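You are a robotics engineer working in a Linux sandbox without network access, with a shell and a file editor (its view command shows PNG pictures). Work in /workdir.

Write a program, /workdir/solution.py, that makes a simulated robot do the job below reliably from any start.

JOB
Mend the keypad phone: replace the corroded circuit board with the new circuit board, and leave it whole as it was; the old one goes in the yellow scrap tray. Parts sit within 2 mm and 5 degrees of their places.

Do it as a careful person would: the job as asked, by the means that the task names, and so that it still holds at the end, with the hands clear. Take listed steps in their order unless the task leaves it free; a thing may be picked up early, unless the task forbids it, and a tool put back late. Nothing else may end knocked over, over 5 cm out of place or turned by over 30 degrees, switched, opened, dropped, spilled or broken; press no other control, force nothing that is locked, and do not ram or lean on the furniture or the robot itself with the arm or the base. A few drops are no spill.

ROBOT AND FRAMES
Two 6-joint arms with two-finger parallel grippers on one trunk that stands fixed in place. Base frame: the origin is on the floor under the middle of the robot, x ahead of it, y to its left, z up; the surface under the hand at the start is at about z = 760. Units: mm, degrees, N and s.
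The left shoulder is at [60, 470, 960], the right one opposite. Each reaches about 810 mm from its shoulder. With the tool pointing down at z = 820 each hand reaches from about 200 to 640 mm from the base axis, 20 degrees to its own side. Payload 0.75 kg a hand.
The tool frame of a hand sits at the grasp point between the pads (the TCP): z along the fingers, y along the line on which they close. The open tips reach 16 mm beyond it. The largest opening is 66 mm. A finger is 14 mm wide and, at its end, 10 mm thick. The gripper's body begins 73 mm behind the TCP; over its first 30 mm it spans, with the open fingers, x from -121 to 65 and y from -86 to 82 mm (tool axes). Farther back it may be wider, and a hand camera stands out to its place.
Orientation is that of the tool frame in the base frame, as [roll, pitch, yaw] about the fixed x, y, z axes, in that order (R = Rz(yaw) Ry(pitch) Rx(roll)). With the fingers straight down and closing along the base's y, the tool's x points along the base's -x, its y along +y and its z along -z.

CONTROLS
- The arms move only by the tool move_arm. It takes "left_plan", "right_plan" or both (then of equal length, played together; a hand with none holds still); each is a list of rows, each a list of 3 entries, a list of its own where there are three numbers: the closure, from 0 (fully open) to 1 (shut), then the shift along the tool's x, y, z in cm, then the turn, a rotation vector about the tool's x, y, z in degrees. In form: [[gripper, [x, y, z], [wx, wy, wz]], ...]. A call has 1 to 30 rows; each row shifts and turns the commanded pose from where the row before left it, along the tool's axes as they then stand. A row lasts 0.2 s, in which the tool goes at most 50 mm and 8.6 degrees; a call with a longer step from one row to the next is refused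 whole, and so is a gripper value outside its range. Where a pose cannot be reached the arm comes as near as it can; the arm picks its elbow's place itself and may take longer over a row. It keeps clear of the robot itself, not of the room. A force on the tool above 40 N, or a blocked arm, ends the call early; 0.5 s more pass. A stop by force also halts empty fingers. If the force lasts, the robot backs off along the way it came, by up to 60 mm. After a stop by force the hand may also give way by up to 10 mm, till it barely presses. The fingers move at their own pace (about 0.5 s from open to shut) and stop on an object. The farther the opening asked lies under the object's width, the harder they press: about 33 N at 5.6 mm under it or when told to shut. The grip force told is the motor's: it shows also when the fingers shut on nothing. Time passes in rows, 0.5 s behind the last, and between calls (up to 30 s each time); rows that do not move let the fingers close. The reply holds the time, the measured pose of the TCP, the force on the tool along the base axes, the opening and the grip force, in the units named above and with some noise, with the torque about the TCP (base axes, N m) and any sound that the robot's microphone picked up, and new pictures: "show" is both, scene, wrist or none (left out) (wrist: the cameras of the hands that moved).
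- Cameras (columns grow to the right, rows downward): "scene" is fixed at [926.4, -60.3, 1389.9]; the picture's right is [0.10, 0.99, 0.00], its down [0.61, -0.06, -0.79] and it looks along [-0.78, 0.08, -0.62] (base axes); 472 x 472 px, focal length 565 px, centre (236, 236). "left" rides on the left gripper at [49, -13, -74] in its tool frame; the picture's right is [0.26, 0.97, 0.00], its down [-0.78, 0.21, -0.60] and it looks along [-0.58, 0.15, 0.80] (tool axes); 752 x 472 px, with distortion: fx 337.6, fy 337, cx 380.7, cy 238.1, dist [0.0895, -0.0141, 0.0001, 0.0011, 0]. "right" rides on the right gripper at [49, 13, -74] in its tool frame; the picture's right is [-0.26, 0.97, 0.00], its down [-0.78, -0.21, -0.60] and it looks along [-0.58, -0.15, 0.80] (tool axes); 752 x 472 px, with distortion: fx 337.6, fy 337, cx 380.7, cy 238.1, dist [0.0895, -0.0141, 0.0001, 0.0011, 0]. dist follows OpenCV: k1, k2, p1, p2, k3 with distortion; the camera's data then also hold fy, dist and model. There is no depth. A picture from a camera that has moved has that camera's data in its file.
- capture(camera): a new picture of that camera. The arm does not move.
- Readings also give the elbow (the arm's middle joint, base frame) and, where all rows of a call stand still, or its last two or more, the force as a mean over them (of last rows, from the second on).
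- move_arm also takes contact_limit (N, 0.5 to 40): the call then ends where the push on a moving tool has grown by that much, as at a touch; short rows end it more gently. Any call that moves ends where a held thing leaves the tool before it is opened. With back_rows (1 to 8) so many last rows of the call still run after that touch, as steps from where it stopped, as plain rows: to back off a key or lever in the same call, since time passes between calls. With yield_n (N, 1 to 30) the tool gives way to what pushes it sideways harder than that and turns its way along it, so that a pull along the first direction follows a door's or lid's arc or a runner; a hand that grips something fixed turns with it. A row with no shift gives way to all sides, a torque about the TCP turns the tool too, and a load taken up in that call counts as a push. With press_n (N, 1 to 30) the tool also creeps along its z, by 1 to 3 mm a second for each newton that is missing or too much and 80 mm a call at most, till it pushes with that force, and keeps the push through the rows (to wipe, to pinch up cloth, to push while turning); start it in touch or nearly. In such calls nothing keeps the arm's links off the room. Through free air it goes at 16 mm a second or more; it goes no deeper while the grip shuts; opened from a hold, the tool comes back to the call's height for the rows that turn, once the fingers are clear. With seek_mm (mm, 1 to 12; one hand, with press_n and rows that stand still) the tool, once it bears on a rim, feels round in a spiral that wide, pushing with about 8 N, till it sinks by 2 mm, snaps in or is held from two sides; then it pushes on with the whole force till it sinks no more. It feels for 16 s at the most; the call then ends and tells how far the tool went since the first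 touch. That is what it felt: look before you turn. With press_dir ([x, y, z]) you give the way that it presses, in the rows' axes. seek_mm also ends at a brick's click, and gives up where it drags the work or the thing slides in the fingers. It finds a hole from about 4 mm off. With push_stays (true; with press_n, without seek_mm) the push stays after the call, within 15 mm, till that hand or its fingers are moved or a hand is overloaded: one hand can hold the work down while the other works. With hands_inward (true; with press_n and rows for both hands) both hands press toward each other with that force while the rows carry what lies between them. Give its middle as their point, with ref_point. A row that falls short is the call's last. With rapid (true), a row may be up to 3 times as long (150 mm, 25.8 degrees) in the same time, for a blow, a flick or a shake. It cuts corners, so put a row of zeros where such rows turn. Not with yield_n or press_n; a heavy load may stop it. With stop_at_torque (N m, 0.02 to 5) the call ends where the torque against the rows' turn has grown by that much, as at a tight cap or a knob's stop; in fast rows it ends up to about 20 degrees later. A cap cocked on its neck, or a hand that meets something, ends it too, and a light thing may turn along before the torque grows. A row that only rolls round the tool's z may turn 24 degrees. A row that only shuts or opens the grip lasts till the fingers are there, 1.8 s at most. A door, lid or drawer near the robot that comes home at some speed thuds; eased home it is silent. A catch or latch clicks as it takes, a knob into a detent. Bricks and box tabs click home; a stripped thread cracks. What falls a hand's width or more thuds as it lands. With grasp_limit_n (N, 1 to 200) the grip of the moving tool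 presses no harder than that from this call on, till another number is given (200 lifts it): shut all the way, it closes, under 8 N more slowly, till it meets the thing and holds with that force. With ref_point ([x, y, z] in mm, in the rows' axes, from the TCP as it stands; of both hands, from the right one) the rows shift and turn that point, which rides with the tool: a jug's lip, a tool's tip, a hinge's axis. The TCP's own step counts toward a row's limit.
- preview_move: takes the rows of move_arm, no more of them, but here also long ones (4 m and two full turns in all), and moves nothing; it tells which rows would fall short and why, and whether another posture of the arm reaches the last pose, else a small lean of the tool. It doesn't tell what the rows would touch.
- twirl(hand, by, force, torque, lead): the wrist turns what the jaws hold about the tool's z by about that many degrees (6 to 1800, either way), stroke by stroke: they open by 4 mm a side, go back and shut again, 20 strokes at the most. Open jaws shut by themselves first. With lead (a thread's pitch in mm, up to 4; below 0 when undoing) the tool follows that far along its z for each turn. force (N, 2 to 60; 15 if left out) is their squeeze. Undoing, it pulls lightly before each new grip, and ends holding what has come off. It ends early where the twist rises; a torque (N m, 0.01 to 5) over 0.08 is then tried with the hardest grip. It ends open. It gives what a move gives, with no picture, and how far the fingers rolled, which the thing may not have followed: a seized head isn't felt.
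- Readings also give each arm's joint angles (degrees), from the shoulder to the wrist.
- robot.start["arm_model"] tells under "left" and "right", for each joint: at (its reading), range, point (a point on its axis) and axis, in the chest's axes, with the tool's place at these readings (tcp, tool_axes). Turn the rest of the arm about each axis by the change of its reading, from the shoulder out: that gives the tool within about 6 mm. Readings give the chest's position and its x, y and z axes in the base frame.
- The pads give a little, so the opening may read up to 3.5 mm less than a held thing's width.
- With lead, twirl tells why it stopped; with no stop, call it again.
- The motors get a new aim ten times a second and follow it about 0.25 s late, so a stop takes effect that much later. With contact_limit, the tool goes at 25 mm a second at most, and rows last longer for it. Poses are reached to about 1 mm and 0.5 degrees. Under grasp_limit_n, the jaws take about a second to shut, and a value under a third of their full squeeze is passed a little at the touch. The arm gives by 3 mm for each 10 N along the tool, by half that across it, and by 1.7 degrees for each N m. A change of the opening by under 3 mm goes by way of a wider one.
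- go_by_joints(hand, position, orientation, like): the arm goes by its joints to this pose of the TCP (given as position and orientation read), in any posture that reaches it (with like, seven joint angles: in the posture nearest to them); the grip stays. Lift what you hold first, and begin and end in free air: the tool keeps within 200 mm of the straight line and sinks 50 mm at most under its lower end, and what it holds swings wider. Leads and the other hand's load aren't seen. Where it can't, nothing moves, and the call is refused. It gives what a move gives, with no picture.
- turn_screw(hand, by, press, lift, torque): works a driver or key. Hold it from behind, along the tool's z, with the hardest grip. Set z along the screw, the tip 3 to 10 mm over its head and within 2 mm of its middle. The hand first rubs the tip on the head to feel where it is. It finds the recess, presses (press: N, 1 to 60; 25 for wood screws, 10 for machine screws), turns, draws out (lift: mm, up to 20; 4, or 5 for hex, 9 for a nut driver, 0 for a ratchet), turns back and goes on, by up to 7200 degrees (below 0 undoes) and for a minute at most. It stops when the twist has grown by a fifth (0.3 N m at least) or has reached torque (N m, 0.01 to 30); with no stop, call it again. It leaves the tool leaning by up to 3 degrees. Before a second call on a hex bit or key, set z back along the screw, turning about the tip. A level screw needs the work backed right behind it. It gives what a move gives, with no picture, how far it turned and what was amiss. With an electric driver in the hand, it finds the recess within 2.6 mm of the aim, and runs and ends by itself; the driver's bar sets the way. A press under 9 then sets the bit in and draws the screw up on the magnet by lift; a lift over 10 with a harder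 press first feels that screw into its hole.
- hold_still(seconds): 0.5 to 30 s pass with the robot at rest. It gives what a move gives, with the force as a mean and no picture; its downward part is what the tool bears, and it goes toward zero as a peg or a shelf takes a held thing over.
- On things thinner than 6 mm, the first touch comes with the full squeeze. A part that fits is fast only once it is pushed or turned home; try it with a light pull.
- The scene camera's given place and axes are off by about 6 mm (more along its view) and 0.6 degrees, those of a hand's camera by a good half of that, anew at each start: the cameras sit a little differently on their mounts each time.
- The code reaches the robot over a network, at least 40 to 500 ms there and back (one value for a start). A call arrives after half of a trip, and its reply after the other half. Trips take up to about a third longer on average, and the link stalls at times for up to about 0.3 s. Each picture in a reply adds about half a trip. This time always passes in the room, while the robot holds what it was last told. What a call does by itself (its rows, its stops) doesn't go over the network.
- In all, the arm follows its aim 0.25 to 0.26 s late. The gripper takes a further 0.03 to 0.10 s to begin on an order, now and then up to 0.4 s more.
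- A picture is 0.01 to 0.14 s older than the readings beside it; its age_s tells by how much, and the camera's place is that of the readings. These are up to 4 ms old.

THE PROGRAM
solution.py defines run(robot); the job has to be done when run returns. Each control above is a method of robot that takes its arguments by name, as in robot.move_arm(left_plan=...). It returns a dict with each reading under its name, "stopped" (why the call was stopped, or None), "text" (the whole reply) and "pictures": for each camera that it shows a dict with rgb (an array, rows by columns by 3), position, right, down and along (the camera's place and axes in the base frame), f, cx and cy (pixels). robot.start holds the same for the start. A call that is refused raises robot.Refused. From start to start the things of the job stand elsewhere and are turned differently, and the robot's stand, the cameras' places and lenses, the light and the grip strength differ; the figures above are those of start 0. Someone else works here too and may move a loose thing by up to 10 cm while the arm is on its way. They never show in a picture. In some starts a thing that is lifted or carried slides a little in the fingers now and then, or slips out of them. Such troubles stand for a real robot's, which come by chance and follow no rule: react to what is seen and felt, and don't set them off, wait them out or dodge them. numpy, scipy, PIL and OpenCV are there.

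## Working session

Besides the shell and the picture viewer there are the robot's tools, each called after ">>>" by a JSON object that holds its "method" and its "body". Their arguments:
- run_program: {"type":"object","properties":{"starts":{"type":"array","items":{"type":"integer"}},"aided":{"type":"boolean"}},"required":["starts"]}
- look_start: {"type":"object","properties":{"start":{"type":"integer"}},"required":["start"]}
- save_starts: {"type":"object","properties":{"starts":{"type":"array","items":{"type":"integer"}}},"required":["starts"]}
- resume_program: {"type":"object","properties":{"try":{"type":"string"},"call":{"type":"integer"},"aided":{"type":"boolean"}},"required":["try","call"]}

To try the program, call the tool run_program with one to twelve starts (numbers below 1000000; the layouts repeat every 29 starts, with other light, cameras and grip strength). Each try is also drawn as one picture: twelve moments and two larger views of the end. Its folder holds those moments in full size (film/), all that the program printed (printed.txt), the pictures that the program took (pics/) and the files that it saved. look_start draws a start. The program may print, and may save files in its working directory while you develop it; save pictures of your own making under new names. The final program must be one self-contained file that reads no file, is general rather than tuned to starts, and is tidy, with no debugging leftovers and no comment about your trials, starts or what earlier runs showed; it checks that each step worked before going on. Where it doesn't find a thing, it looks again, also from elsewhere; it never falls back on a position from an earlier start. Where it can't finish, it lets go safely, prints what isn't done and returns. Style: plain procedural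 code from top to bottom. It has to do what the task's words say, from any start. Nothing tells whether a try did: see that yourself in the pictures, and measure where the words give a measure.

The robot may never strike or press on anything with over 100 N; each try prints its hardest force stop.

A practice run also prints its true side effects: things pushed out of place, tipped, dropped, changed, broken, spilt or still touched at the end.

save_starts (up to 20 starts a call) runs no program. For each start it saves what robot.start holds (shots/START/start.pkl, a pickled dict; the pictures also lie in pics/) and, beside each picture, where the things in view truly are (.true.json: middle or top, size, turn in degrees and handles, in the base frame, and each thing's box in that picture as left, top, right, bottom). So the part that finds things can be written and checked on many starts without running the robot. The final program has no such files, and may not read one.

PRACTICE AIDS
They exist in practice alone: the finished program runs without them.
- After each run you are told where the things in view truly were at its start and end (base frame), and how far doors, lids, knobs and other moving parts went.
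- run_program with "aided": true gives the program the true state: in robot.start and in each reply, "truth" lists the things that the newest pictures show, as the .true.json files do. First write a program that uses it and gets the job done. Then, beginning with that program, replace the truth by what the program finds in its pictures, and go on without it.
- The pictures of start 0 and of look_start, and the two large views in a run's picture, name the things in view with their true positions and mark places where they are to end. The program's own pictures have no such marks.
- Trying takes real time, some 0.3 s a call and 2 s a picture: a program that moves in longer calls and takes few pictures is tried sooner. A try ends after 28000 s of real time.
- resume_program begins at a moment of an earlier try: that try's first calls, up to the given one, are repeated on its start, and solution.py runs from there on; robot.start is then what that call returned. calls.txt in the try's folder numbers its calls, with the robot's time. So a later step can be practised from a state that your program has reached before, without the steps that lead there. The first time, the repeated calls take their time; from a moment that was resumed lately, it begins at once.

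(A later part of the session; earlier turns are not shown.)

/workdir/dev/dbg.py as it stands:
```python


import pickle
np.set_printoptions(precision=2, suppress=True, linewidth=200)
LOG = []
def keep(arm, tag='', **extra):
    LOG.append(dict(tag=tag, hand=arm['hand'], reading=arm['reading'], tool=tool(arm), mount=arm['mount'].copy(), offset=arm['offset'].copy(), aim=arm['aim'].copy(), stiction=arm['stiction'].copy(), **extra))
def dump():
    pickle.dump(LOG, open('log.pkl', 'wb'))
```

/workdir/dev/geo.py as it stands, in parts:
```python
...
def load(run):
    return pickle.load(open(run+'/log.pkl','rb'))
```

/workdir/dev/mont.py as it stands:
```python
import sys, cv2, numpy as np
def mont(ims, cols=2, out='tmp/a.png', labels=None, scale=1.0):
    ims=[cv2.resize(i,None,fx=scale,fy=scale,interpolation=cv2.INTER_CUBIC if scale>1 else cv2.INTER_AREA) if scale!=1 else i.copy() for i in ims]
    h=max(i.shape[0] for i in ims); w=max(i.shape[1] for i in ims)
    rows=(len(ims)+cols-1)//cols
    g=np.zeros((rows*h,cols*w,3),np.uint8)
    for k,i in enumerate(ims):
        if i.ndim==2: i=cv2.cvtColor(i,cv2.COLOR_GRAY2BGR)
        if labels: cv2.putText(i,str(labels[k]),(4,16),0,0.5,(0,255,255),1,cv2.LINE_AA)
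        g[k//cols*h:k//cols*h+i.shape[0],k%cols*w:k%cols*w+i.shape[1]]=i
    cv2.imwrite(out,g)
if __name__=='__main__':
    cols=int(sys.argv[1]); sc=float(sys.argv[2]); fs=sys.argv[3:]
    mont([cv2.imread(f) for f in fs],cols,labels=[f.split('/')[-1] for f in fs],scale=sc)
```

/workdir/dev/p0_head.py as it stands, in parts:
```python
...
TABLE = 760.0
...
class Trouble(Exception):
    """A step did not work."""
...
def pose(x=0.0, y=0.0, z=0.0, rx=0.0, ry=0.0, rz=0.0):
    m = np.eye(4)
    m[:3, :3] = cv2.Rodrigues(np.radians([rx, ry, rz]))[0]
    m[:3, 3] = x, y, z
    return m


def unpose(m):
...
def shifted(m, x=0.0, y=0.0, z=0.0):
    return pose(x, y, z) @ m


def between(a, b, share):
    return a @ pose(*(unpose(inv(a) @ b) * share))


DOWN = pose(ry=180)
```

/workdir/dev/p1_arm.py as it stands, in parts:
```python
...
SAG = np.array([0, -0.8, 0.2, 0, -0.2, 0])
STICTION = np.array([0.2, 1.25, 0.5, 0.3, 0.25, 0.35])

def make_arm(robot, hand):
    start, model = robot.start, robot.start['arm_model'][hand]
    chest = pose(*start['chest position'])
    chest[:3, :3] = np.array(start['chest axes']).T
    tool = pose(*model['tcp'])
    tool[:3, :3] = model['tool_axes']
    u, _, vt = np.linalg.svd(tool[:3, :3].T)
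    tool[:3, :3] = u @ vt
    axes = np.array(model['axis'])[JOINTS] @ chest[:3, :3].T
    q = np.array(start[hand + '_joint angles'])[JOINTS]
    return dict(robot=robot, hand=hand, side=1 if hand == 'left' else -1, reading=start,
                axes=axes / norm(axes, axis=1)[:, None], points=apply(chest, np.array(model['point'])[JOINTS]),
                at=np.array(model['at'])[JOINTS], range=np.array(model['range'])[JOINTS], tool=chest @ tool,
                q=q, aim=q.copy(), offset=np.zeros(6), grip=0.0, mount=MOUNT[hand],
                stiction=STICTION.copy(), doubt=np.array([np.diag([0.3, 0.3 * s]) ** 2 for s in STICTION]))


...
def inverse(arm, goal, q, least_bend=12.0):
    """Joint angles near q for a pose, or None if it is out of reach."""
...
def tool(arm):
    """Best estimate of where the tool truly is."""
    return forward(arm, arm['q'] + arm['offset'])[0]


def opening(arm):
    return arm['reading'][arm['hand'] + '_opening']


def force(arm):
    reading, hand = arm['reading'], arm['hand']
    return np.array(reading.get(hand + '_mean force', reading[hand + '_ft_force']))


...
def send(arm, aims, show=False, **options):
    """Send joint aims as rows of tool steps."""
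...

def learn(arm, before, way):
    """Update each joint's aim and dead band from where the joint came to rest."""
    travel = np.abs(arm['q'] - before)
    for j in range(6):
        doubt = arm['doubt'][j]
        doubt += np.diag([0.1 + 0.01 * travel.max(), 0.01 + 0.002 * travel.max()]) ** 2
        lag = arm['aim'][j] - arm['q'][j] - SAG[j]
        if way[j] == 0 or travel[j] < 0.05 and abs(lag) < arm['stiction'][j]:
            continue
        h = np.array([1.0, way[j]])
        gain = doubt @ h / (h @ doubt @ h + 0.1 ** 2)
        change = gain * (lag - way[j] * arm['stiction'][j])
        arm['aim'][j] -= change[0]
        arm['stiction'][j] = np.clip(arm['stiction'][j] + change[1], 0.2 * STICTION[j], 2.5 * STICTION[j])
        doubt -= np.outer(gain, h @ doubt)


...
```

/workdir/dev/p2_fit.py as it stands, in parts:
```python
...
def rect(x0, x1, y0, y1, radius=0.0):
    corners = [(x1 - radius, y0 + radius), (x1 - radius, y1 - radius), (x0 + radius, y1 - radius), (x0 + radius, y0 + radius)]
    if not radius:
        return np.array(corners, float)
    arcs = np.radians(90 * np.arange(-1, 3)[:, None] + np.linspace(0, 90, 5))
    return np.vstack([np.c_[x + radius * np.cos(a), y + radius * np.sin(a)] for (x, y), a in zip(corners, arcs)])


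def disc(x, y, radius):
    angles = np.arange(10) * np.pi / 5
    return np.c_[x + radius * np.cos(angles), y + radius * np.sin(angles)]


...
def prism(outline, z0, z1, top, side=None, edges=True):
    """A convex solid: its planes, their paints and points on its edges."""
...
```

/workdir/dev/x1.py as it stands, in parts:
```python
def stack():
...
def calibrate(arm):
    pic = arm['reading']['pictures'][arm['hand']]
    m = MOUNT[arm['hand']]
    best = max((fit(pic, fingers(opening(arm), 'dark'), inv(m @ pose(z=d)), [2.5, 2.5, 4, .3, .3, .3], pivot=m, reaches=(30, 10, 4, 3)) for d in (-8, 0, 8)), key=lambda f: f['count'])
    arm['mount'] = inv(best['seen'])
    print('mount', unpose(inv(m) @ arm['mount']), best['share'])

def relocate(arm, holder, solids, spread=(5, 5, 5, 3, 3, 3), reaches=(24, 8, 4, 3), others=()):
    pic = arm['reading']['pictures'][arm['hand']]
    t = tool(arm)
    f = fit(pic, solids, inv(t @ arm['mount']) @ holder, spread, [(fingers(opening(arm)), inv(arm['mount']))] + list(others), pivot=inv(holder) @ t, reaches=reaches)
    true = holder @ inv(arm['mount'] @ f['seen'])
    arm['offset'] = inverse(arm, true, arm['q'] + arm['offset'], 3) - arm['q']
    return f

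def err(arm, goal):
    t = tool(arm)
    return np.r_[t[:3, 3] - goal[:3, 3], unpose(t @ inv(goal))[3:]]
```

```bash
cd /workdir; cat runs/012_start0/printed.txt
```

```text
dither 1.0 want [ 0.1  0.3  0.3  0.  -0.6  0.1] miss [ 0.02 -0.37  0.25 -0.14 -0.32 -0.11] [ 0.4  0.1  2.   0.3 -0.4  0.2] 335.0
dither 1.0 want [ 0.5  0.2 -1.   0.1  1.2  0.7] miss [ 0.06 -0.28  0.17 -0.24 -0.13  0.33] [ 0.2 -0.2  1.6  0.1 -0.3 -0.2] 380.0
dither 1.1 want [-0.4  0.7 -0.5  0.2  0.  -0.7] miss [ 0.03 -0.32 -0.11 -0.34  0.09  0.2 ] [ 1.   0.1  3.3  0.1 -0.5 -0.1] 412.0
dither 1.0 want [-0.2  0.8 -0.1  0.3 -0.4 -0.4] miss [-0.21  0.07  0.13 -0.24 -0.34  0.05] [ 2.4 -1.1 -1.3 -0.  -0.3 -0.2] 409.0
dither 1.0 want [-0.  -1.2  0.9  0.2  0.4 -0.3] miss [ 0.14  0.09  0.46 -0.34 -0.28  0.3 ] [-0.9 -1.2 -3.  -0.4 -0.1 -0.1] 337.0
dither 1.0 want [ 0.6  0.4 -1.   0.3  0.4  0.4] miss [ 0.14  0.03  0.44 -0.34 -0.2  -0.  ] [-0.9 -1.3 -2.4 -0.4 -0.1  0.2] 406.0
dither 0.9 want [-0.4 -0.2  0.5  0.3 -0.5 -0.2] miss [ 0.07 -0.11  0.23 -0.34 -0.16  0.04] [ 0.2 -0.7 -0.2 -0.1 -0.3  0.1] 337.0
dither 1.0 want [ 0.1  0.  -0.8  0.3  0.8  0.2] miss [ 0.08 -0.31 -0.   -0.14 -0.03  0.14] [ 0.1  0.5  2.7  0.2 -0.3 -0. ] 379.0
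dither 1.1 want [-0.5  0.2 -0.2  0.1  0.4 -0.5] miss [-0.13 -0.01 -0.06 -0.34 -0.17  0.03] [ 2.4 -0.5  0.3  0.  -0.4 -0.1] 341.0
dither 1.0 want [ 0.   0.7 -0.7  0.3  0.3 -0.1] miss [-0.13 -0.18  0.1  -0.34 -0.26  0.03] [ 2.3 -0.8  1.1  0.1 -0.5 -0.1] 409.0
dither 1.2 want [ 0.2 -0.1  1.   0.3 -0.6  0. ] miss [-0.09 -0.28  0.26 -0.24  0.08 -0.13] [ 0.6 -1.9  1.1 -0.2 -0.2  0.1] 337.0
dither 1.0 want [ 0.1  0.4 -0.6  0.2  0.2  0.2] miss [-0.02  0.02  0.24 -0.44 -0.1   0.14] [ 0.9 -1.6 -1.4 -0.4 -0.3 -0. ] 339.0
dither 1.1 want [ 0.3 -0.  -1.   0.4  0.8  0.1] miss [ 0.01 -0.56  0.25 -0.24  0.17  0.07] [-0.  -1.4  3.6 -0.  -0.3  0. ] 411.0
dither 1.0 want [-0.   0.4  0.8  0.2 -1.  -0.1] miss [ 0.15  0.02 -0.19 -0.34  0.23  0.31] [-0.1  0.2  0.8 -0.2 -0.2 -0.1] 405.0
pulse 1.0 want [-0.4 -0.1  0.3  0.3 -0.2 -0.5] miss [-0.03  0.03  0.1  -0.24  0.13  0.24] [ 0.3 -1.4 -0.8 -0.3 -0.1 -0.2] 338.0
pulse 0.9 want [-0.2 -0.  -0.4  0.2  0.1 -0.4] miss [-0.01 -0.07 -0.33 -0.24  0.16  0.15] [ 1.4  0.5  2.2  0.1 -0.3 -0.1] 339.0
pulse 1.0 want [0.7 0.1 0.1 0.2 0.1 0.5] miss [-0.11  0.01 -0.09 -0.14  0.44  0.16] [ 0.6 -1.7  0.4 -0.4  0.1 -0.2] 380.0
pulse 1.0 want [ 0.   0.4  0.2  0.1 -1.  -0.2] miss [-0.03 -0.21  0.47 -0.24  0.2  -0.17] [-0.6 -3.  -0.5 -0.5  0.1  0.2] 405.0
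pulse 1.0 want [-0.3 -0.6  0.5  0.2 -0.3 -0.2] miss [-0.31 -0.49  0.52 -0.04  0.14 -0.14] [ 1.  -3.6  1.7 -0.2  0.1 -0.2] 337.0
pulse 1.0 want [ 0.1  1.  -1.   0.  -0.2 -0.1] miss [ 0.03 -0.03 -0.33 -0.14  0.52 -0.11] [ 0.1 -0.2  1.9 -0.2 -0.   0.2] 337.0
pulse 1.1 want [ 0.2 -0.3  0.8  0.1 -0.7  0.3] miss [-0.08 -0.13 -0.11 -0.24  0.2   0.28] [ 1.3 -0.8  1.7 -0.1 -0.2 -0.3] 337.0
pulse 1.1 want [ 0.   0.1 -0.6  0.2  0.5 -0.3] miss [-0.02  0.08 -0.33 -0.04  0.21 -0.16] [ 0.7  0.5  0.9  0.  -0.1  0.1] 339.0
pulse 1.0 want [ 0.5  0.4 -0.2  0.  -0.2  0.6] miss [-0.08  0.16 -0.49 -0.14  0.49  0.08] [ 1.3 -0.2  1.  -0.2 -0.  -0.1] 412.0
pulse 0.9 want [ 0.  -0.8  0.8  0.1 -0.3 -0.1] miss [-0.02 -0.05 -0.04 -0.24  0.15 -0.15] [ 0.7 -0.7  0.6 -0.2 -0.2  0.2] 344.0
pulse 1.1 want [-0.1  0.8 -0.7  0.2 -0.1  0.1] miss [ 0.06  0.04 -0.32 -0.24  0.44  0.32] [ 0.3 -0.2  1.2 -0.3 -0.1 -0.2] 412.0
pulse 1.1 want [-0.2 -0.6  0.7  0.2 -0.2 -0.4] miss [ 0.07  0.08 -0.26 -0.34  0.24  0.33] [ 0.6  0.   0.6 -0.2 -0.2 -0.2] 344.0
pulse 1.0 want [-0.4  0.2  0.1  0.3 -0.3 -0.7] miss [-0.07 -0.19  0.13 -0.34  0.23  0.1 ] [ 0.8 -2.   1.  -0.3 -0.2 -0.1] 341.0
pulse 1.1 want [ 0.4 -0.   0.3  0.3 -0.4  0.2] miss [-0.15  0.05 -0.05 -0.04  0.27 -0.09] [ 0.8 -1.4 -0.1 -0.2  0.1 -0.1] 342.0
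pulsedown 1.0 want [ 0.1  0.   0.3  0.  -0.6  0.1] miss [-0.14 -0.03 -0.06 -0.24  0.35 -0.08] [ 1.2 -1.9  0.6 -0.3 -0.1  0. ] 341.0
pulsedown 1.1 want [ 0.1  0.2  0.3  0.2 -0.7  0.1] miss [-0.04  0.01 -0.18 -0.24  0.54  0.02] [ 0.5 -1.4  0.8 -0.4  0.   0. ] 403.0
pulsedown 1.1 want [ 0.   0.2  0.4  0.2 -0.9 -0. ] miss [-0.04  0.15 -0.6  -0.14  0.62 -0.08] [ 1.1  0.2  1.7 -0.2 -0.   0.1] 408.0
pulsedown 1.0 want [ 0.   0.   0.8  0.1 -1.   0.1] miss [-0.04 -0.02 -0.12 -0.24  0.2   0.12] [ 0.9 -0.7  0.7 -0.2 -0.2 -0.1] 404.0
pulsedown 1.2 want [ 0.   0.2  0.3  0.2 -0.6 -0.1] miss [-0.04 -0.18  0.17 -0.24 -0.02 -0.18] [ 0.7 -1.1  0.8 -0.1 -0.2  0.2] 402.0
pulsedown 1.0 want [ 0.   0.4  0.   0.2 -0.4  0.2] miss [-0.14 -0.25  0.07 -0.24  0.15  0.12] [ 1.4 -1.5  1.9 -0.1 -0.2 -0.2] 399.0
pulsedown 1.1 want [ 0.1  0.4  0.1  0.2 -0.5 -0.1] miss [-0.04 -0.43  0.47 -0.24 -0.08 -0.18] [ 0.1 -1.9  1.4 -0.1 -0.2  0.2] 399.0
pulsedown 1.0 want [ 0.   0.6 -0.3  0.2 -0.3  0.2] miss [-0.04 -0.2  -0.03 -0.24  0.3   0.32] [ 0.7 -1.1  1.9 -0.2 -0.2 -0.3] 399.0
pulsedown 1.1 want [ 0.   0.4  0.2  0.2 -0.7 -0.3] miss [-0.04 -0.38  0.68 -0.24 -0.33 -0.08] [-0.  -2.2  0.  -0.1 -0.2  0.1] 395.0
pulsedown 1.1 want [ 0.   0.6 -0.5  0.2 -0.   0.1] miss [-0.04 -0.56  0.39 -0.14  0.04  0.22] [-0.  -1.6  3.   0.  -0.2 -0.2] 395.0
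pulsedown 1.1 want [ 0.   0.7 -0.2  0.1 -0.4 -0.2] miss [-0.04 -0.05  0.11 -0.24  0.1  -0.08] [ 0.5 -1.3 -0.1 -0.3 -0.1  0.1] 395.0
pulsedown 1.0 want [ 0.   0.2  0.1  0.2 -0.5  0.1] miss [-0.04 -0.04 -0.07 -0.34  0.17  0.13] [ 1.2 -0.9  0.7 -0.2 -0.2 -0. ] 393.0
pulsedown 1.1 want [ 0.   0.2  0.2  0.3 -0.5 -0.1] miss [-0.04 -0.23  0.46 -0.24 -0.07 -0.17] [-0.  -2.2 -0.3 -0.3 -0.1  0.2] 391.0
pulsedown 1.0 want [ 0.   0.4 -0.3  0.2 -0.3  0.2] miss [-0.04 -0.42  0.19 -0.14  0.29  0.03] [-0.  -1.5  2.7 -0.1 -0.1 -0. ] 390.0
```

```bash
cd /workdir; cat > tmp/q.py <<'EOF'
import sys; sys.path.insert(0,'dev')
from geo import *
L=load('runs/009_start0')
ims=[]
for l in L[-6:]:
    p=l['reading']['pictures']['right']
    im=(255*(p['rgb'][:,:,::-1]/255.)**.55).astype(np.uint8)
    ims.append(im)
mont([ims[3][40:360,220:540],ims[4][0:320,110:430],ims[1][0:320,200:520],ims[2][0:320,200:520]],2,scale=2.4)
EOF
python3 tmp/q.py
```

```text
(no output)
```

View /workdir/tmp/a.png

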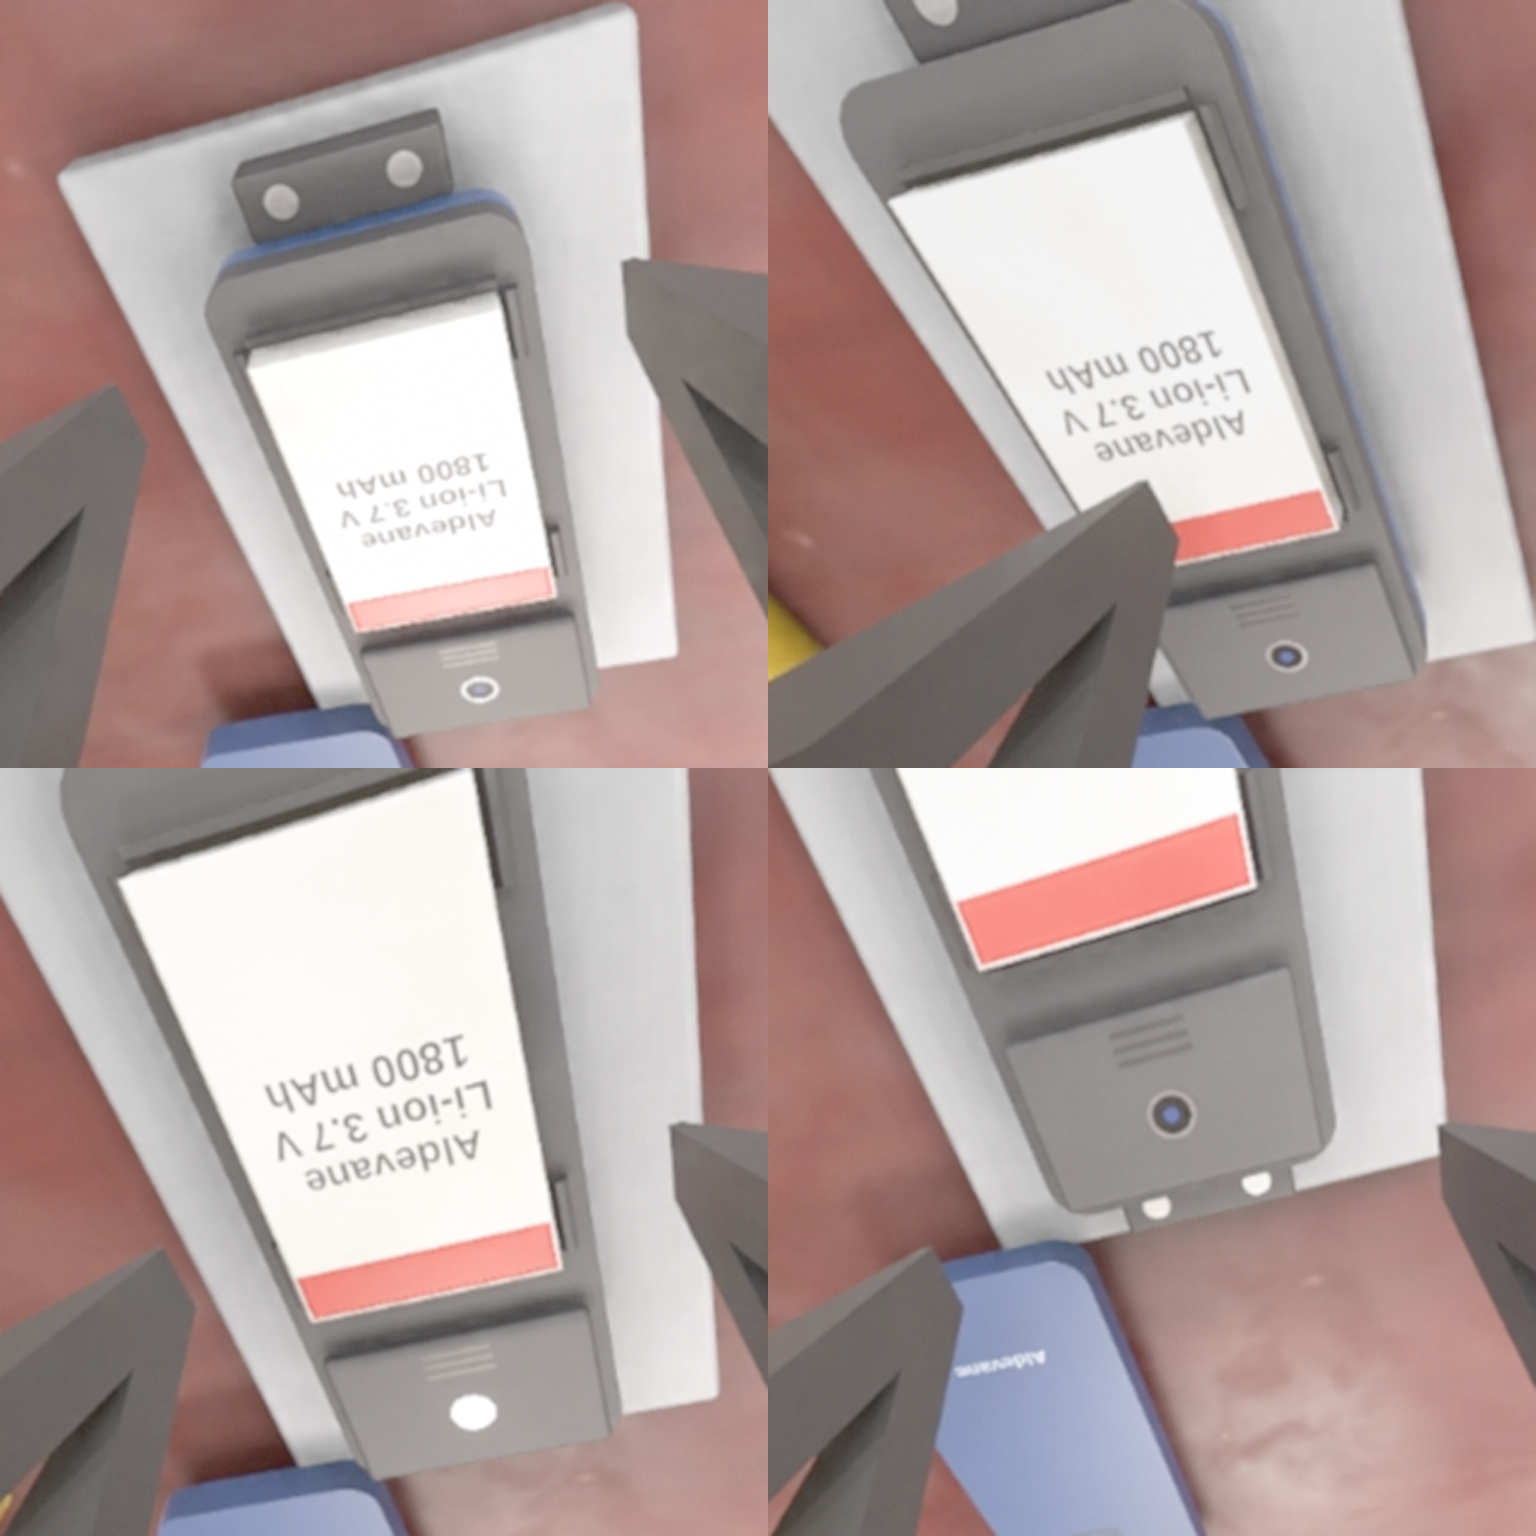

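```bash
cd /workdir; python3 - <<'EOF'
s=open('dev/p1_arm.py').read()
i=s.index('def learn(')
s=s[:i]+'''def learn(arm, before, goal, way):
    """Update each joint's aim and dead band from where the joint came to rest."""
    travel = arm['q'] - before
    for j in range(6):
        doubt, miss = arm['doubt'][j], goal[j] - arm['q'][j]
        doubt += np.diag([0.25 * SCATTER[j] + 0.004 * abs(travel).max(), 0.01 + 0.002 * abs(travel).max()]) ** 2
        if abs(travel[j]) > 0.15 and way[j] * travel[j] <= 0:
            h = np.array([1.0, np.sign(travel[j])])
            miss += (way[j] - h[1]) * arm['stiction'][j]
        elif abs(way[j]) == 1 and (abs(travel[j]) > 0.05 or abs(miss) > 0.15):
            h = np.array([1.0, way[j]])
        else:
            continue
        doubt[0, 0] += max(0, abs(miss) - 3 * SCATTER[j]) ** 2
        gain = doubt @ h / (h @ doubt @ h + SCATTER[j] ** 2)
        arm['aim'][j] -= gain[0] * miss
        arm['stiction'][j] = np.clip(arm['stiction'][j] + gain[1] * miss, 0.3 * STICTION[j], 2.5 * STICTION[j])
        doubt -= np.outer(gain, h @ doubt)


def move(arm, *goals, pace=30.0, show=False, free=True, **options):
    """Go through the goals in straight lines, leading each joint by its dead band; then centre the aims."""
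    before, last = arm['q'].copy(), tool(arm)
    path = [arm['q'] + arm['offset']]
    for goal in goals:
        step = unpose(inv(last) @ goal)
        count = int(max(norm(step[:3]) / pace, norm(step[3:]) / min(7.0, pace / 3))) + 1
        for k in range(1, count + 1):
            path.append(inverse(arm, between(last, goal, k / count), path[-1]))
            if path[-1] is None:
                raise Trouble('the %s hand cannot reach %s' % (arm['hand'], goal[:3, 3].round()))
        last = goal
    path = np.array(path) - arm['offset']
    way, aims = np.zeros(6), []
    for k in range(1, len(path)):
        ahead = path[min(k + 2, len(path) - 1)] - path[k - 1]
        way = np.where(np.abs(ahead) > 0.06, np.sign(ahead), way)
        if k == 1:
            aims.append(path[0] + SAG + way * arm['stiction'])
        aims.append(path[k] + SAG + way * arm['stiction'])
    reading = send(arm, aims + aims[-1:] * 2 + [path[-1] + SAG], show, **options)
    if free and not reading['stopped']:
        learn(arm, before, path[-1], way)
    return reading
'''
s=s.replace("STICTION = np.array([0.2, 1.25, 0.5, 0.3, 0.25, 0.35])","STICTION = np.array([0.2, 1.2, 0.45, 0.2, 0.25, 0.3])\nSCATTER = np.array([0.09, 0.2, 0.3, 0.1, 0.2, 0.15])")
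s=s.replace("np.diag([0.3, 0.3 * s])","np.diag([0.5, 0.25 * s])")
open('dev/p1_arm.py','w').write(s)
EOF
cat >> dev/x1.py <<'EOF'

def grip(arm, value, rows=2, show=False, **options):
    arm['grip'] = value
    return send(arm, [arm['aim'].copy()] * rows, show, **options)

T0 = [0]
def note(arm, tag, ref=None):
    t = tool(arm)
    r = arm['reading']
    u = unpose(inv(ref) @ t @ inv(DOWN)) if ref is not None else unpose(t @ inv(DOWN))
    print('%-8s' % tag, 'dt %.1f' % (r['time'] - T0[0]), u.round(1), 'F', force(arm).round(1), 'open', opening(arm), 'gf', r[arm['hand'] + '_gripper_force'], r['stopped'] or '', [l for l in r['text'].split('\n') if 'heard' in l.lower()] or '')
    T0[0] = r['time']
    keep(arm, tag)

def base():
    return [prism(rect(-74.7,74.7,-47.6,47.6),0,10.7,'plate','plate_side'),
      prism(rect(-69.7,-59,-16.8,16.8),10.7,21.7,'dark'),
      prism(disc(-64.9,10,2.8),21.7,22,'steel'),
      prism(disc(-64.9,-10,2.8),21.7,22,'steel'),
      prism(rect(-59,59,-26,26,7),21,26.2,'blue','blue_side')]
def with_frame():
    return base() + [prism(rect(-59,59,-26,26,7),26.2,32.8,'dark')]
def with_battery():
    return with_frame() + [prism(rect(-47,15,-20,20),33,41,'shield')]
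def truth(arm, name):
    return [t for t in arm['reading'].get('truth', []) if name in t['name']]
EOF
cat > dev/e5.py <<'EOF'

def servo(arm, holder, S, goal, tol=0.9, n=5):
    for k in range(n):
        move(arm, goal, pace=8, show=True)
        f = relocate(arm, holder, S); note(arm, 'servo', holder)
        e = err(arm, goal)
        if np.abs(e[:2]).max() < tol and abs(e[2]) < 1.2: break
    print('share', f['share'], 'offset', arm['offset'], 'st', arm['stiction'])

def take(arm, holder, S, x, z, width, spot, zt):
    arm['grip'] = 1 - min(66, width + 13) / 66
    move(arm, holder @ pose(x - 10, 0, 110) @ DOWN, show=True)
    f = relocate(arm, holder, S, (8, 8, 8, 4, 4, 4), (50, 20, 8, 4, 3)); note(arm, 'first', holder)
    servo(arm, holder, S, holder @ pose(x, 0, z + 14) @ DOWN, 1.5)
    servo(arm, holder, S, holder @ pose(x, 0, z) @ DOWN)
    grip(arm, 1.0, 4, show=True); note(arm, 'grip', holder)
    t0 = tool(arm)
    for dz in (4, 10, 30):
        move(arm, shifted(t0, z=dz), pace=4, free=False, show=dz > 4); note(arm, 'lift%d' % dz, holder)
    move(arm, shifted(t0, z=70), show=True); note(arm, 'high', holder)
    goal = spot @ pose(x, 0, z - zt) @ DOWN
    move(arm, shifted(goal, z=100), shifted(goal, z=10), pace=20, show=True); note(arm, 'low', spot)
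    move(arm, shifted(goal, z=-6), pace=2, free=False, contact_limit=4, show=True); note(arm, 'down', spot)
    grip(arm, 1 - min(66, width + 13) / 66, 3, show=True); note(arm, 'open', spot)
    move(arm, shifted(goal, z=40), show=True); note(arm, 'up', spot)
    move(arm, shifted(goal, z=100, x=-20), show=True); note(arm, 'up', spot)

def run(robot):
    arms = {h: make_arm(robot, h) for h in ('left', 'right')}
    c = [t for t in robot.start['truth'] if t['name'] == 'keypad phone holder'][0]['centre']
    holder = pose(c[0], c[1], TABLE)
    arm, other = (arms['left'], arms['right']) if c[1] > 0 else (arms['right'], arms['left'])
    for a in (arm, other): calibrate(a)
    move(other, pose(280, 330 * other['side'], 1050) @ DOWN)
    try:
        take(arm, holder, stack(), 0, 52, 53, pose(330, -310, TABLE), 32.8)
        take(arm, holder, with_battery(), -16, 52.5, 40, pose(490, -230, TABLE), 33)
        for p in [(-40, 0, 70), (0, 0, 70), (0, 30, 70), (30, -30, 70)]:
            move(arm, holder @ pose(*p) @ DOWN, show=True); note(arm, 'look', holder)
        take(arm, holder, with_frame(), 0, 45, 52, pose(475, -110, TABLE, rz=90), 26)
        arm['grip'] = 0
        for p in [(0, 0, 110), (0, 0, 60), (50, 0, 70), (-50, 0, 60), (0, 30, 70), (0, -30, 70)]:
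            move(arm, holder @ pose(*p) @ DOWN, show=True); note(arm, 'look', holder)
        print(truth(arm, 'circuit'), truth(arm, 'shell'))
    finally:
        dump()
EOF
cat > dev/mk.sh <<'EOF'
cd /workdir/dev; cat p0_head.py p1_arm.py p2_fit.py dbg.py x1.py "$@" > ../solution.py
EOF
sh dev/mk.sh e5.py
```

```text
(no output)
```

>>> {"method": "run_program", "body": {"starts": [0], "aided": true}}

```text
start 0: the program ran to its end; ended at 184 s after 64 calls; force stops 0; side effects: none; picture: runs/013_start0/film.png
truly, at the start (base frame, mm): new circuit board middle [463.0, 187.0, 765.0], turned 151.0 degrees; inner frame middle [350.0, -50.0, 792.0], turned -90.0 degrees; blue back cover middle [350.0, -50.0, 798.0], turned -90.0 degrees; yellow scrap tray top [350.0, -215.0, 764.0], turned -90.0 degrees; board rest middle [431.0, 101.0, 765.0], turned -63.0 degrees; keypad phone holder middle [350.0, -50.0, 774.0], turned -90.0 degrees; yellow scrap tray middle [350.0, -215.0, 771.0], turned -90.0 degrees; spare battery middle [565.0, -110.0, 763.0], turned -90.0 degrees; charging plug middle [423.0, -380.0, 763.0], turned -90.0 degrees; spare battery middle [565.0, -175.0, 763.0], turned -90.0 degrees; spare battery middle [565.0, -240.0, 763.0], turned -90.0 degrees; phone with a flat battery middle [550.0, -310.0, 764.0], turned 90.0 degrees
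truly, at the end (base frame, mm): new circuit board middle [463.0, 187.0, 765.0], turned 151.0 degrees; keypad phone battery middle [475.0, -228.0, 764.0], turned -90.0 degrees; inner frame middle [462.0, -43.0, 765.0], turned 0.0 degrees; blue back cover middle [322.0, -313.0, 765.0], turned -90.0 degrees; corroded circuit board middle [350.0, -50.0, 789.0], turned -90.0 degrees; yellow scrap tray top [350.0, -215.0, 764.0], turned -90.0 degrees; keypad phone holder middle [350.0, -50.0, 774.0], turned -90.0 degrees; yellow scrap tray middle [350.0, -215.0, 771.0], turned -90.0 degrees; board rest middle [431.0, 101.0, 765.0], turned -63.0 degrees; spare battery middle [565.0, -110.0, 763.0], turned -90.0 degrees; spare battery middle [565.0, -175.0, 763.0], turned -90.0 degrees; spare battery middle [565.0, -240.0, 763.0], turned -90.0 degrees; phone with a flat battery middle [550.0, -310.0, 764.0], turned 90.0 degrees; bamboo spudger middle [791.0, -105.0, 761.0], turned 164.0 degrees
truly, parts that move: warming plate key slides from 0 (shut) to 2 (open) mm: -0 at the start, -0 to -0 on the way, -0 at the end
    dt 2.3 [-0.3  0.7 59.7 -0.  -0.   0.2] F [-1.8 -2.5 -0.8] open 64.6 gf 0.0  
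share 0.9025641025641026 offset [-0.07 -0.11  0.52 -0.08 -0.44  1.98] st [0.18 1.31 0.31 0.08 0.2  0.09]
servo    dt 2.6 [ 0.9 -0.9 41.8 -0.2  0.3 -0. ] F [ 1.9  2.7 -0.4] open 64.6 gf 0.1  
servo    dt 2.3 [ 0.4 -0.6 43.4 -0.1  0.2 -0.1] F [ 0.8  2.2 -0.6] open 64.6 gf 0.0  
servo    dt 2.5 [-0.   0.7 46.4  0.  -0.1 -0. ] F [-0.7 -0.8 -2.1] open 64.6 gf 0.0  
servo    dt 2.4 [ 0.  -0.1 45.1 -0.1  0.1  0.1] F [-2.1 -2.   0.3] open 64.6 gf 0.2  
share 0.8936170212765957 offset [-0.06 -0.07  0.37 -0.04 -0.32  1.89] st [0.17 1.3  0.33 0.1  0.22 0.1 ]
grip     dt 2.4 [ 0.3  1.3 45.6  0.1 -0.2  0.3] F [-0.7 -1.  -0. ] open 51.0 gf 32.9  
lift4    dt 2.2 [ 0.2  1.1 47.4  0.1 -0.2  0.3] F [2.1 3.4 0.6] open 51.0 gf 32.8  
lift10   dt 2.4 [-0.4  1.9 55.9  0.2 -0.2  0.3] F [1.9 2.8 0.1] open 51.0 gf 32.7  
lift30   dt 3.1 [-0.9  0.6 76.6  0.  -0.2  0.4] F [-0.5 -0.3 -0.4] open 51.0 gf 32.9  
high     dt 2.4 [ -1.1   0.3 116.3   0.2  -0.3   0.3] F [-1.1 -2.8 -1.2] open 51.0 gf 33.4  
low      dt 5.9 [ 2.6  0.3 32.3  0.2 -0.3  0.2] F [-3.1 -2.4 -0.7] open 51.0 gf 33.1  
down     dt 3.6 [ 1.2  2.9 17.8  0.2 -0.2 -0. ] F [-1.6 -1.1  1. ] open 51.0 gf 33.0 stopped in row 9 (right hand): the force on the tool changed by as much as was asked; the commanded pose now lies on the row's line, as far along as the tool got 
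open     dt 2.0 [ 0.7  3.5 18.3  0.4  0.  -0. ] F [-2.6 -2.3 -0.1] open 65.1 gf 0.0  
up       dt 2.5 [-2.7  1.1 51.   0.7  0.3 -0.1] F [0.7 1.2 0. ] open 65.1 gf 0.1  
up       dt 2.6 [  0.2  21.1 122.4  -0.1  -0.    0.3] F [1.3 0.7 0.7] open 65.1 gf 0.0  
look     dt 4.7 [  1.5   1.3 115.9   0.1  -0.5  -0. ] F [-0.2 -1.6 -0.4] open 65.1 gf 0.0  
look     dt 2.4 [-0.5  0.7 60.7  0.3 -0.2 -0. ] F [-1.1 -0.2  0.2] open 65.1 gf 0.0  
look     dt 2.5 [48.5  1.5 70.  -0.   0.3  0. ] F [-0.9 -1.3 -1.1] open 65.1 gf 0.1  
look     dt 2.8 [-48.5  -1.7  60.6   0.1  -0.2  -0.1] F [ 0.5  0.4 -1.1] open 65.1 gf 0.0  
look     dt 2.5 [ 0.9 29.5 67.2 -0.5  0.1 -0.1] F [-2.4 -3.8 -0.6] open 65.1 gf 0.1  
look     dt 2.5 [ -1.5 -29.9  69.1   0.2   0.3  -0. ] F [ 3.1  2.2 -0.3] open 65.1 gf 0.0  
[{'name': 'new circuit board', 'centre': [463.0, 187.0, 765.0], 'size': [42.0, 108.0, 5.0], 'yaw': 151.0, 'tilt': 3, 'foot_top_z': [760.0, 770.0]}, {'name': 'corroded circuit board', 'centre': [350.0, -50.0, 789.0], 'size': [42.0, 108.0, 5.0], 'yaw': -90.0, 'tilt': 0, 'foot_top_z': [786.0, 791.0]}] []
```

```bash
cd /workdir; cat runs/013_start0/printed.txt
```

```text
mount [ 2.07 -0.68 -5.32 -0.08 -0.07 -0.09] 0.9691358024691358
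mount [ 2.88  0.17 -2.87  0.06  0.18  0.11] 0.9506172839506173
first    dt 7.9 [-10.8  -3.3 109.6  -0.3  -0.2  -1.8] F [ 0.3  0.5 -0.5] open 65.9 gf 0.0  
servo    dt 3.7 [ 5.4  6.  70.3  0.7 -0.4 -0.3] F [ 0.7  1.2 -0.4] open 65.9 gf 0.1  
servo    dt 2.6 [-2.7 -1.9 63.8 -0.5  0.3  0.2] F [-0.9 -2.2 -1.1] open 65.9 gf 0.0  
servo    dt 2.4 [-0.7 -0.5 65.8 -0.2  0.   0.1] F [0.3 0.3 0.7] open 65.9 gf 0.1  
share 0.985981308411215 offset [-0.08  0.09  0.13 -0.04  0.06  2.  ] st [0.19 1.28 0.3  0.16 0.25 0.35]
servo    dt 2.6 [ 1.2 -0.5 51.7 -0.1  0.1 -0.1] F [ 1.   1.2 -0.1] open 65.9 gf 0.0  
servo    dt 2.5 [ 1.2  0.3 51.3  0.1 -0.1  0. ] F [ 1.7  1.2 -0.9] open 65.9 gf 0.1  
servo    dt 2.4 [ 0.4  0.7 51.3  0.1 -0.1  0. ] F [0.7 0.5 0.1] open 65.9 gf 0.1  
share 1.0 offset [-0.12  0.12  0.01 -0.01  0.06  2.01] st [0.17 1.26 0.33 0.15 0.3  0.35]
grip     dt 2.8 [-0.2  0.3 51.3 -0.   0.1 -0. ] F [ 0.1  0.6 -0.3] open 52.3 gf 33.2  
lift4    dt 2.4 [ 0.2  0.4 54.5 -0.2  0.1  0. ] F [ 1.4  1.4 -0.5] open 52.3 gf 33.1  ['heard: pop']
lift10   dt 2.3 [-0.6 -0.8 55.5 -0.6  0.3  0. ] F [ 0.7  1.2 -2.9] open 52.3 gf 33.3  ['heard: pop']
lift30   dt 3.4 [-1.5 -0.3 80.7 -0.2  0.4 -0.1] F [1.  2.1 0. ] open 52.3 gf 33.0  
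high     dt 2.5 [ -1.4  -1.3 121.9  -0.1   0.1  -0. ] F [ 0.  -0.6  0.2] open 52.3 gf 33.1  
low      dt 5.6 [-3.1 -0.5 30.1  0.3  0.2 -0.2] F [-1.8 -1.3 -0.5] open 52.3 gf 32.9  
down     dt 2.5 [-6.8 -2.5 18.  -0.5  1.6 -0.1] F [1.  1.  2.5] open 52.3 gf 33.1 stopped in row 3 (right hand): the force on the tool changed by as much as was asked; the commanded pose now lies on the row's line, as far along as the tool got 
open     dt 3.1 [-9.3 -3.2 20.2 -1.6  2.8 -0.3] F [-0.4 -0.6 -0.4] open 65.7 gf 0.1  
up       dt 2.4 [ 2.3  2.5 65.5 -0.6  0.9  0.2] F [ 1.6  1.4 -0.2] open 65.7 gf 0.1  
up       dt 3.3 [-22.    1.3 119.6  -0.1  -0.2  -0.4] F [1.7 1.5 1.4] open 65.7 gf 0.1  
first    dt 3.8 [-27.2  -4.9 103.5  -1.3   0.5   0.1] F [-1.8 -2.3 -0.6] open 53.3 gf 0.1  
servo    dt 3.3 [-17.3  -0.6  63.7  -0.3   0.1   0.4] F [-2.  -1.6 -1. ] open 53.3 gf 0.1  
servo    dt 2.4 [-15.4   3.5  67.3   0.6   0.   -0. ] F [ 1.4  1.5 -0.2] open 53.3 gf 0.0  
servo    dt 2.5 [-16.1   0.8  66.1  -0.    0.1   0.1] F [-2.  -2.  -0.8] open 53.3 gf 0.1  
share 0.9433333333333334 offset [-0.02  0.45 -0.52 -0.08  0.71  2.07] st [0.21 1.22 0.34 0.11 0.43 0.15]
servo    dt 2.7 [-15.3   1.6  50.7   0.3  -0.2   0.2] F [ 0.9  0.6 -0.9] open 53.3 gf 0.2  
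servo    dt 2.5 [-15.9  -0.   50.6  -0.1  -0.1   0.2] F [2.2 2.6 0.6] open 53.3 gf 0.1  
servo    dt 2.4 [-15.4  -0.3  52.2   0.1  -0.1  -0. ] F [1.6 0.8 0.3] open 53.3 gf 0.1  
share 0.9115646258503401 offset [-0.03  0.29 -0.3  -0.14  0.52  2.03] st [0.21 1.18 0.35 0.06 0.42 0.15]
grip     dt 2.4 [-16.2  -0.5  51.7  -0.   -0.1   0.1] F [ 1.   1.4 -0.1] open 38.9 gf 33.2  
lift4    dt 2.3 [-16.2  -0.5  53.5  -0.1  -0.    0.1] F [ 2.5  2.6 -0.7] open 38.9 gf 33.3  
lift10   dt 2.3 [-16.3  -2.3  59.6  -0.2   0.    0.2] F [ 2.3  2.9 -0.3] open 38.9 gf 32.9  
lift30   dt 3.3 [-16.5  -1.   78.4  -0.2   0.    0.2] F [ 0.8  2.2 -1.1] open 38.9 gf 32.9  
high     dt 2.4 [-16.6  -1.7 120.5  -0.4   0.1   0.1] F [ 2.2  3.1 -0.4] open 38.9 gf 32.4  
low      dt 5.5 [-18.    0.8  29.3   0.4   0.4  -0.2] F [-2.4 -1.8 -1.6] open 38.9 gf 33.4  
down     dt 3.3 [-15.3   2.   17.6   0.6  -0.3  -0. ] F [1.  0.  3.3] open 38.9 gf 33.0 stopped in row 9 (right hand): the force on the tool changed by as much as was asked; the commanded pose now lies on the row's line, as far along as the tool got 
open     dt 2.0 [-15.3   2.   17.6   0.6  -0.3  -0.1] F [0.5 0.2 0.3] open 52.8 gf 0.1  
up       dt 2.4 [-17.9  -1.1  55.4  -0.3   0.6   0.1] F [ 1.1  1.1 -1. ] open 52.8 gf 0.1  
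up       dt 2.7 [-35.1   3.  119.5   0.1  -0.1  -0. ] F [2.1 1.3 1.2] open 52.8 gf 0.1  
look     dt 3.7 [-38.6  -1.2  68.6  -0.6  -0.1  -0.1] F [-1.4 -0.4 -0.7] open 52.8 gf 0.0  
look     dt 2.4 [-0.5 -0.4 72.4 -0.1  0.1 -0.2] F [ 1.8  2.8 -0.6] open 52.8 gf 0.0  
look     dt 2.5 [-2.1 26.7 70.8 -0.4  0.3 -0.2] F [-1.6 -3.4 -0.7] open 52.8 gf 0.2  
look     dt 2.6 [ 29.4 -30.1  67.7  -0.1   0.3  -0.3] F [2.7 2.4 0.2] open 52.8 gf 0.0  
first    dt 2.8 [-10.3  -0.4 108.9   0.3  -0.5   0. ] F [-0.7 -0.3 -1.2] open 64.6 gf 0.1  
servo    dt 3.7 [ 2.4 -1.2 60.9  0.1 -0.1 -0.1] F [0.1 0.2 0.4] open 64.6 gf 0.1  
servo    dt 2.3 [ 0.2 -2.3 57.6 -0.   0.1 -0.1] F [0.4 0.2 0.3] open 64.6 gf 0.0  
servo    dt 2.4 [ 0.6 -1.7 58.9 -0.3  0.  -0.1] F [ 0.1 -0.7 -0.7] open 64.6 gf 0.0  
servo    dt 2.3 [-0.3  0.7 59.7 -0.  -0.   0.2] F [-1.8 -2.5 -0.8] open 64.6 gf 0.0  
share 0.9025641025641026 offset [-0.07 -0.11  0.52 -0.08 -0.44  1.98] st [0.18 1.31 0.31 0.08 0.2  0.09]
servo    dt 2.6 [ 0.9 -0.9 41.8 -0.2  0.3 -0. ] F [ 1.9  2.7 -0.4] open 64.6 gf 0.1  
servo    dt 2.3 [ 0.4 -0.6 43.4 -0.1  0.2 -0.1] F [ 0.8  2.2 -0.6] open 64.6 gf 0.0  
servo    dt 2.5 [-0.   0.7 46.4  0.  -0.1 -0. ] F [-0.7 -0.8 -2.1] open 64.6 gf 0.0  
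servo    dt 2.4 [ 0.  -0.1 45.1 -0.1  0.1  0.1] F [-2.1 -2.   0.3] open 64.6 gf 0.2  
share 0.8936170212765957 offset [-0.06 -0.07  0.37 -0.04 -0.32  1.89] st [0.17 1.3  0.33 0.1  0.22 0.1 ]
grip     dt 2.4 [ 0.3  1.3 45.6  0.1 -0.2  0.3] F [-0.7 -1.  -0. ] open 51.0 gf 32.9  
lift4    dt 2.2 [ 0.2  1.1 47.4  0.1 -0.2  0.3] F [2.1 3.4 0.6] open 51.0 gf 32.8  
lift10   dt 2.4 [-0.4  1.9 55.9  0.2 -0.2  0.3] F [1.9 2.8 0.1] open 51.0 gf 32.7  
lift30   dt 3.1 [-0.9  0.6 76.6  0.  -0.2  0.4] F [-0.5 -0.3 -0.4] open 51.0 gf 32.9  
high     dt 2.4 [ -1.1   0.3 116.3   0.2  -0.3   0.3] F [-1.1 -2.8 -1.2] open 51.0 gf 33.4  
low      dt 5.9 [ 2.6  0.3 32.3  0.2 -0.3  0.2] F [-3.1 -2.4 -0.7] open 51.0 gf 33.1  
down     dt 3.6 [ 1.2  2.9 17.8  0.2 -0.2 -0. ] F [-1.6 -1.1  1. ] open 51.0 gf 33.0 stopped in row 9 (right hand): the force on the tool changed by as much as was asked; the commanded pose now lies on the row's line, as far along as the tool got 
open     dt 2.0 [ 0.7  3.5 18.3  0.4  0.  -0. ] F [-2.6 -2.3 -0.1] open 65.1 gf 0.0  
up       dt 2.5 [-2.7  1.1 51.   0.7  0.3 -0.1] F [0.7 1.2 0. ] open 65.1 gf 0.1  
up       dt 2.6 [  0.2  21.1 122.4  -0.1  -0.    0.3] F [1.3 0.7 0.7] open 65.1 gf 0.0  
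look     dt 4.7 [  1.5   1.3 115.9   0.1  -0.5  -0. ] F [-0.2 -1.6 -0.4] open 65.1 gf 0.0  
look     dt 2.4 [-0.5  0.7 60.7  0.3 -0.2 -0. ] F [-1.1 -0.2  0.2] open 65.1 gf 0.0  
look     dt 2.5 [48.5  1.5 70.  -0.   0.3  0. ] F [-0.9 -1.3 -1.1] open 65.1 gf 0.1  
look     dt 2.8 [-48.5  -1.7  60.6   0.1  -0.2  -0.1] F [ 0.5  0.4 -1.1] open 65.1 gf 0.0  
look     dt 2.5 [ 0.9 29.5 67.2 -0.5  0.1 -0.1] F [-2.4 -3.8 -0.6] open 65.1 gf 0.1  
look     dt 2.5 [ -1.5 -29.9  69.1   0.2   0.3  -0. ] F [ 3.1  2.2 -0.3] open 65.1 gf 0.0  
[{'name': 'new circuit board', 'centre': [463.0, 187.0, 765.0], 'size': [42.0, 108.0, 5.0], 'yaw': 151.0, 'tilt': 3, 'foot_top_z': [760.0, 770.0]}, {'name': 'corroded circuit board', 'centre': [350.0, -50.0, 789.0], 'size': [42.0, 108.0, 5.0], 'yaw': -90.0, 'tilt': 0, 'foot_top_z': [786.0, 791.0]}] []
```

```bash
cd /workdir; cat > tmp/q.py <<'EOF'
import sys; sys.path.insert(0,'dev')
from geo import *
L=load('runs/013_start0')
ims=[]
for l in L[-6:]:
    p=l['reading']['pictures']['right']
    im=(255*(p['rgb'][:,:,::-1]/255.)**.7).astype(np.uint8)
    ims.append(im)
mont([ims[3][40:360,220:540],ims[4][0:320,110:430],ims[1][0:320,200:520],ims[2][0:320,200:520]],2,scale=2.4)
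EOF
python3 tmp/q.py
```

```text
(no output)
```

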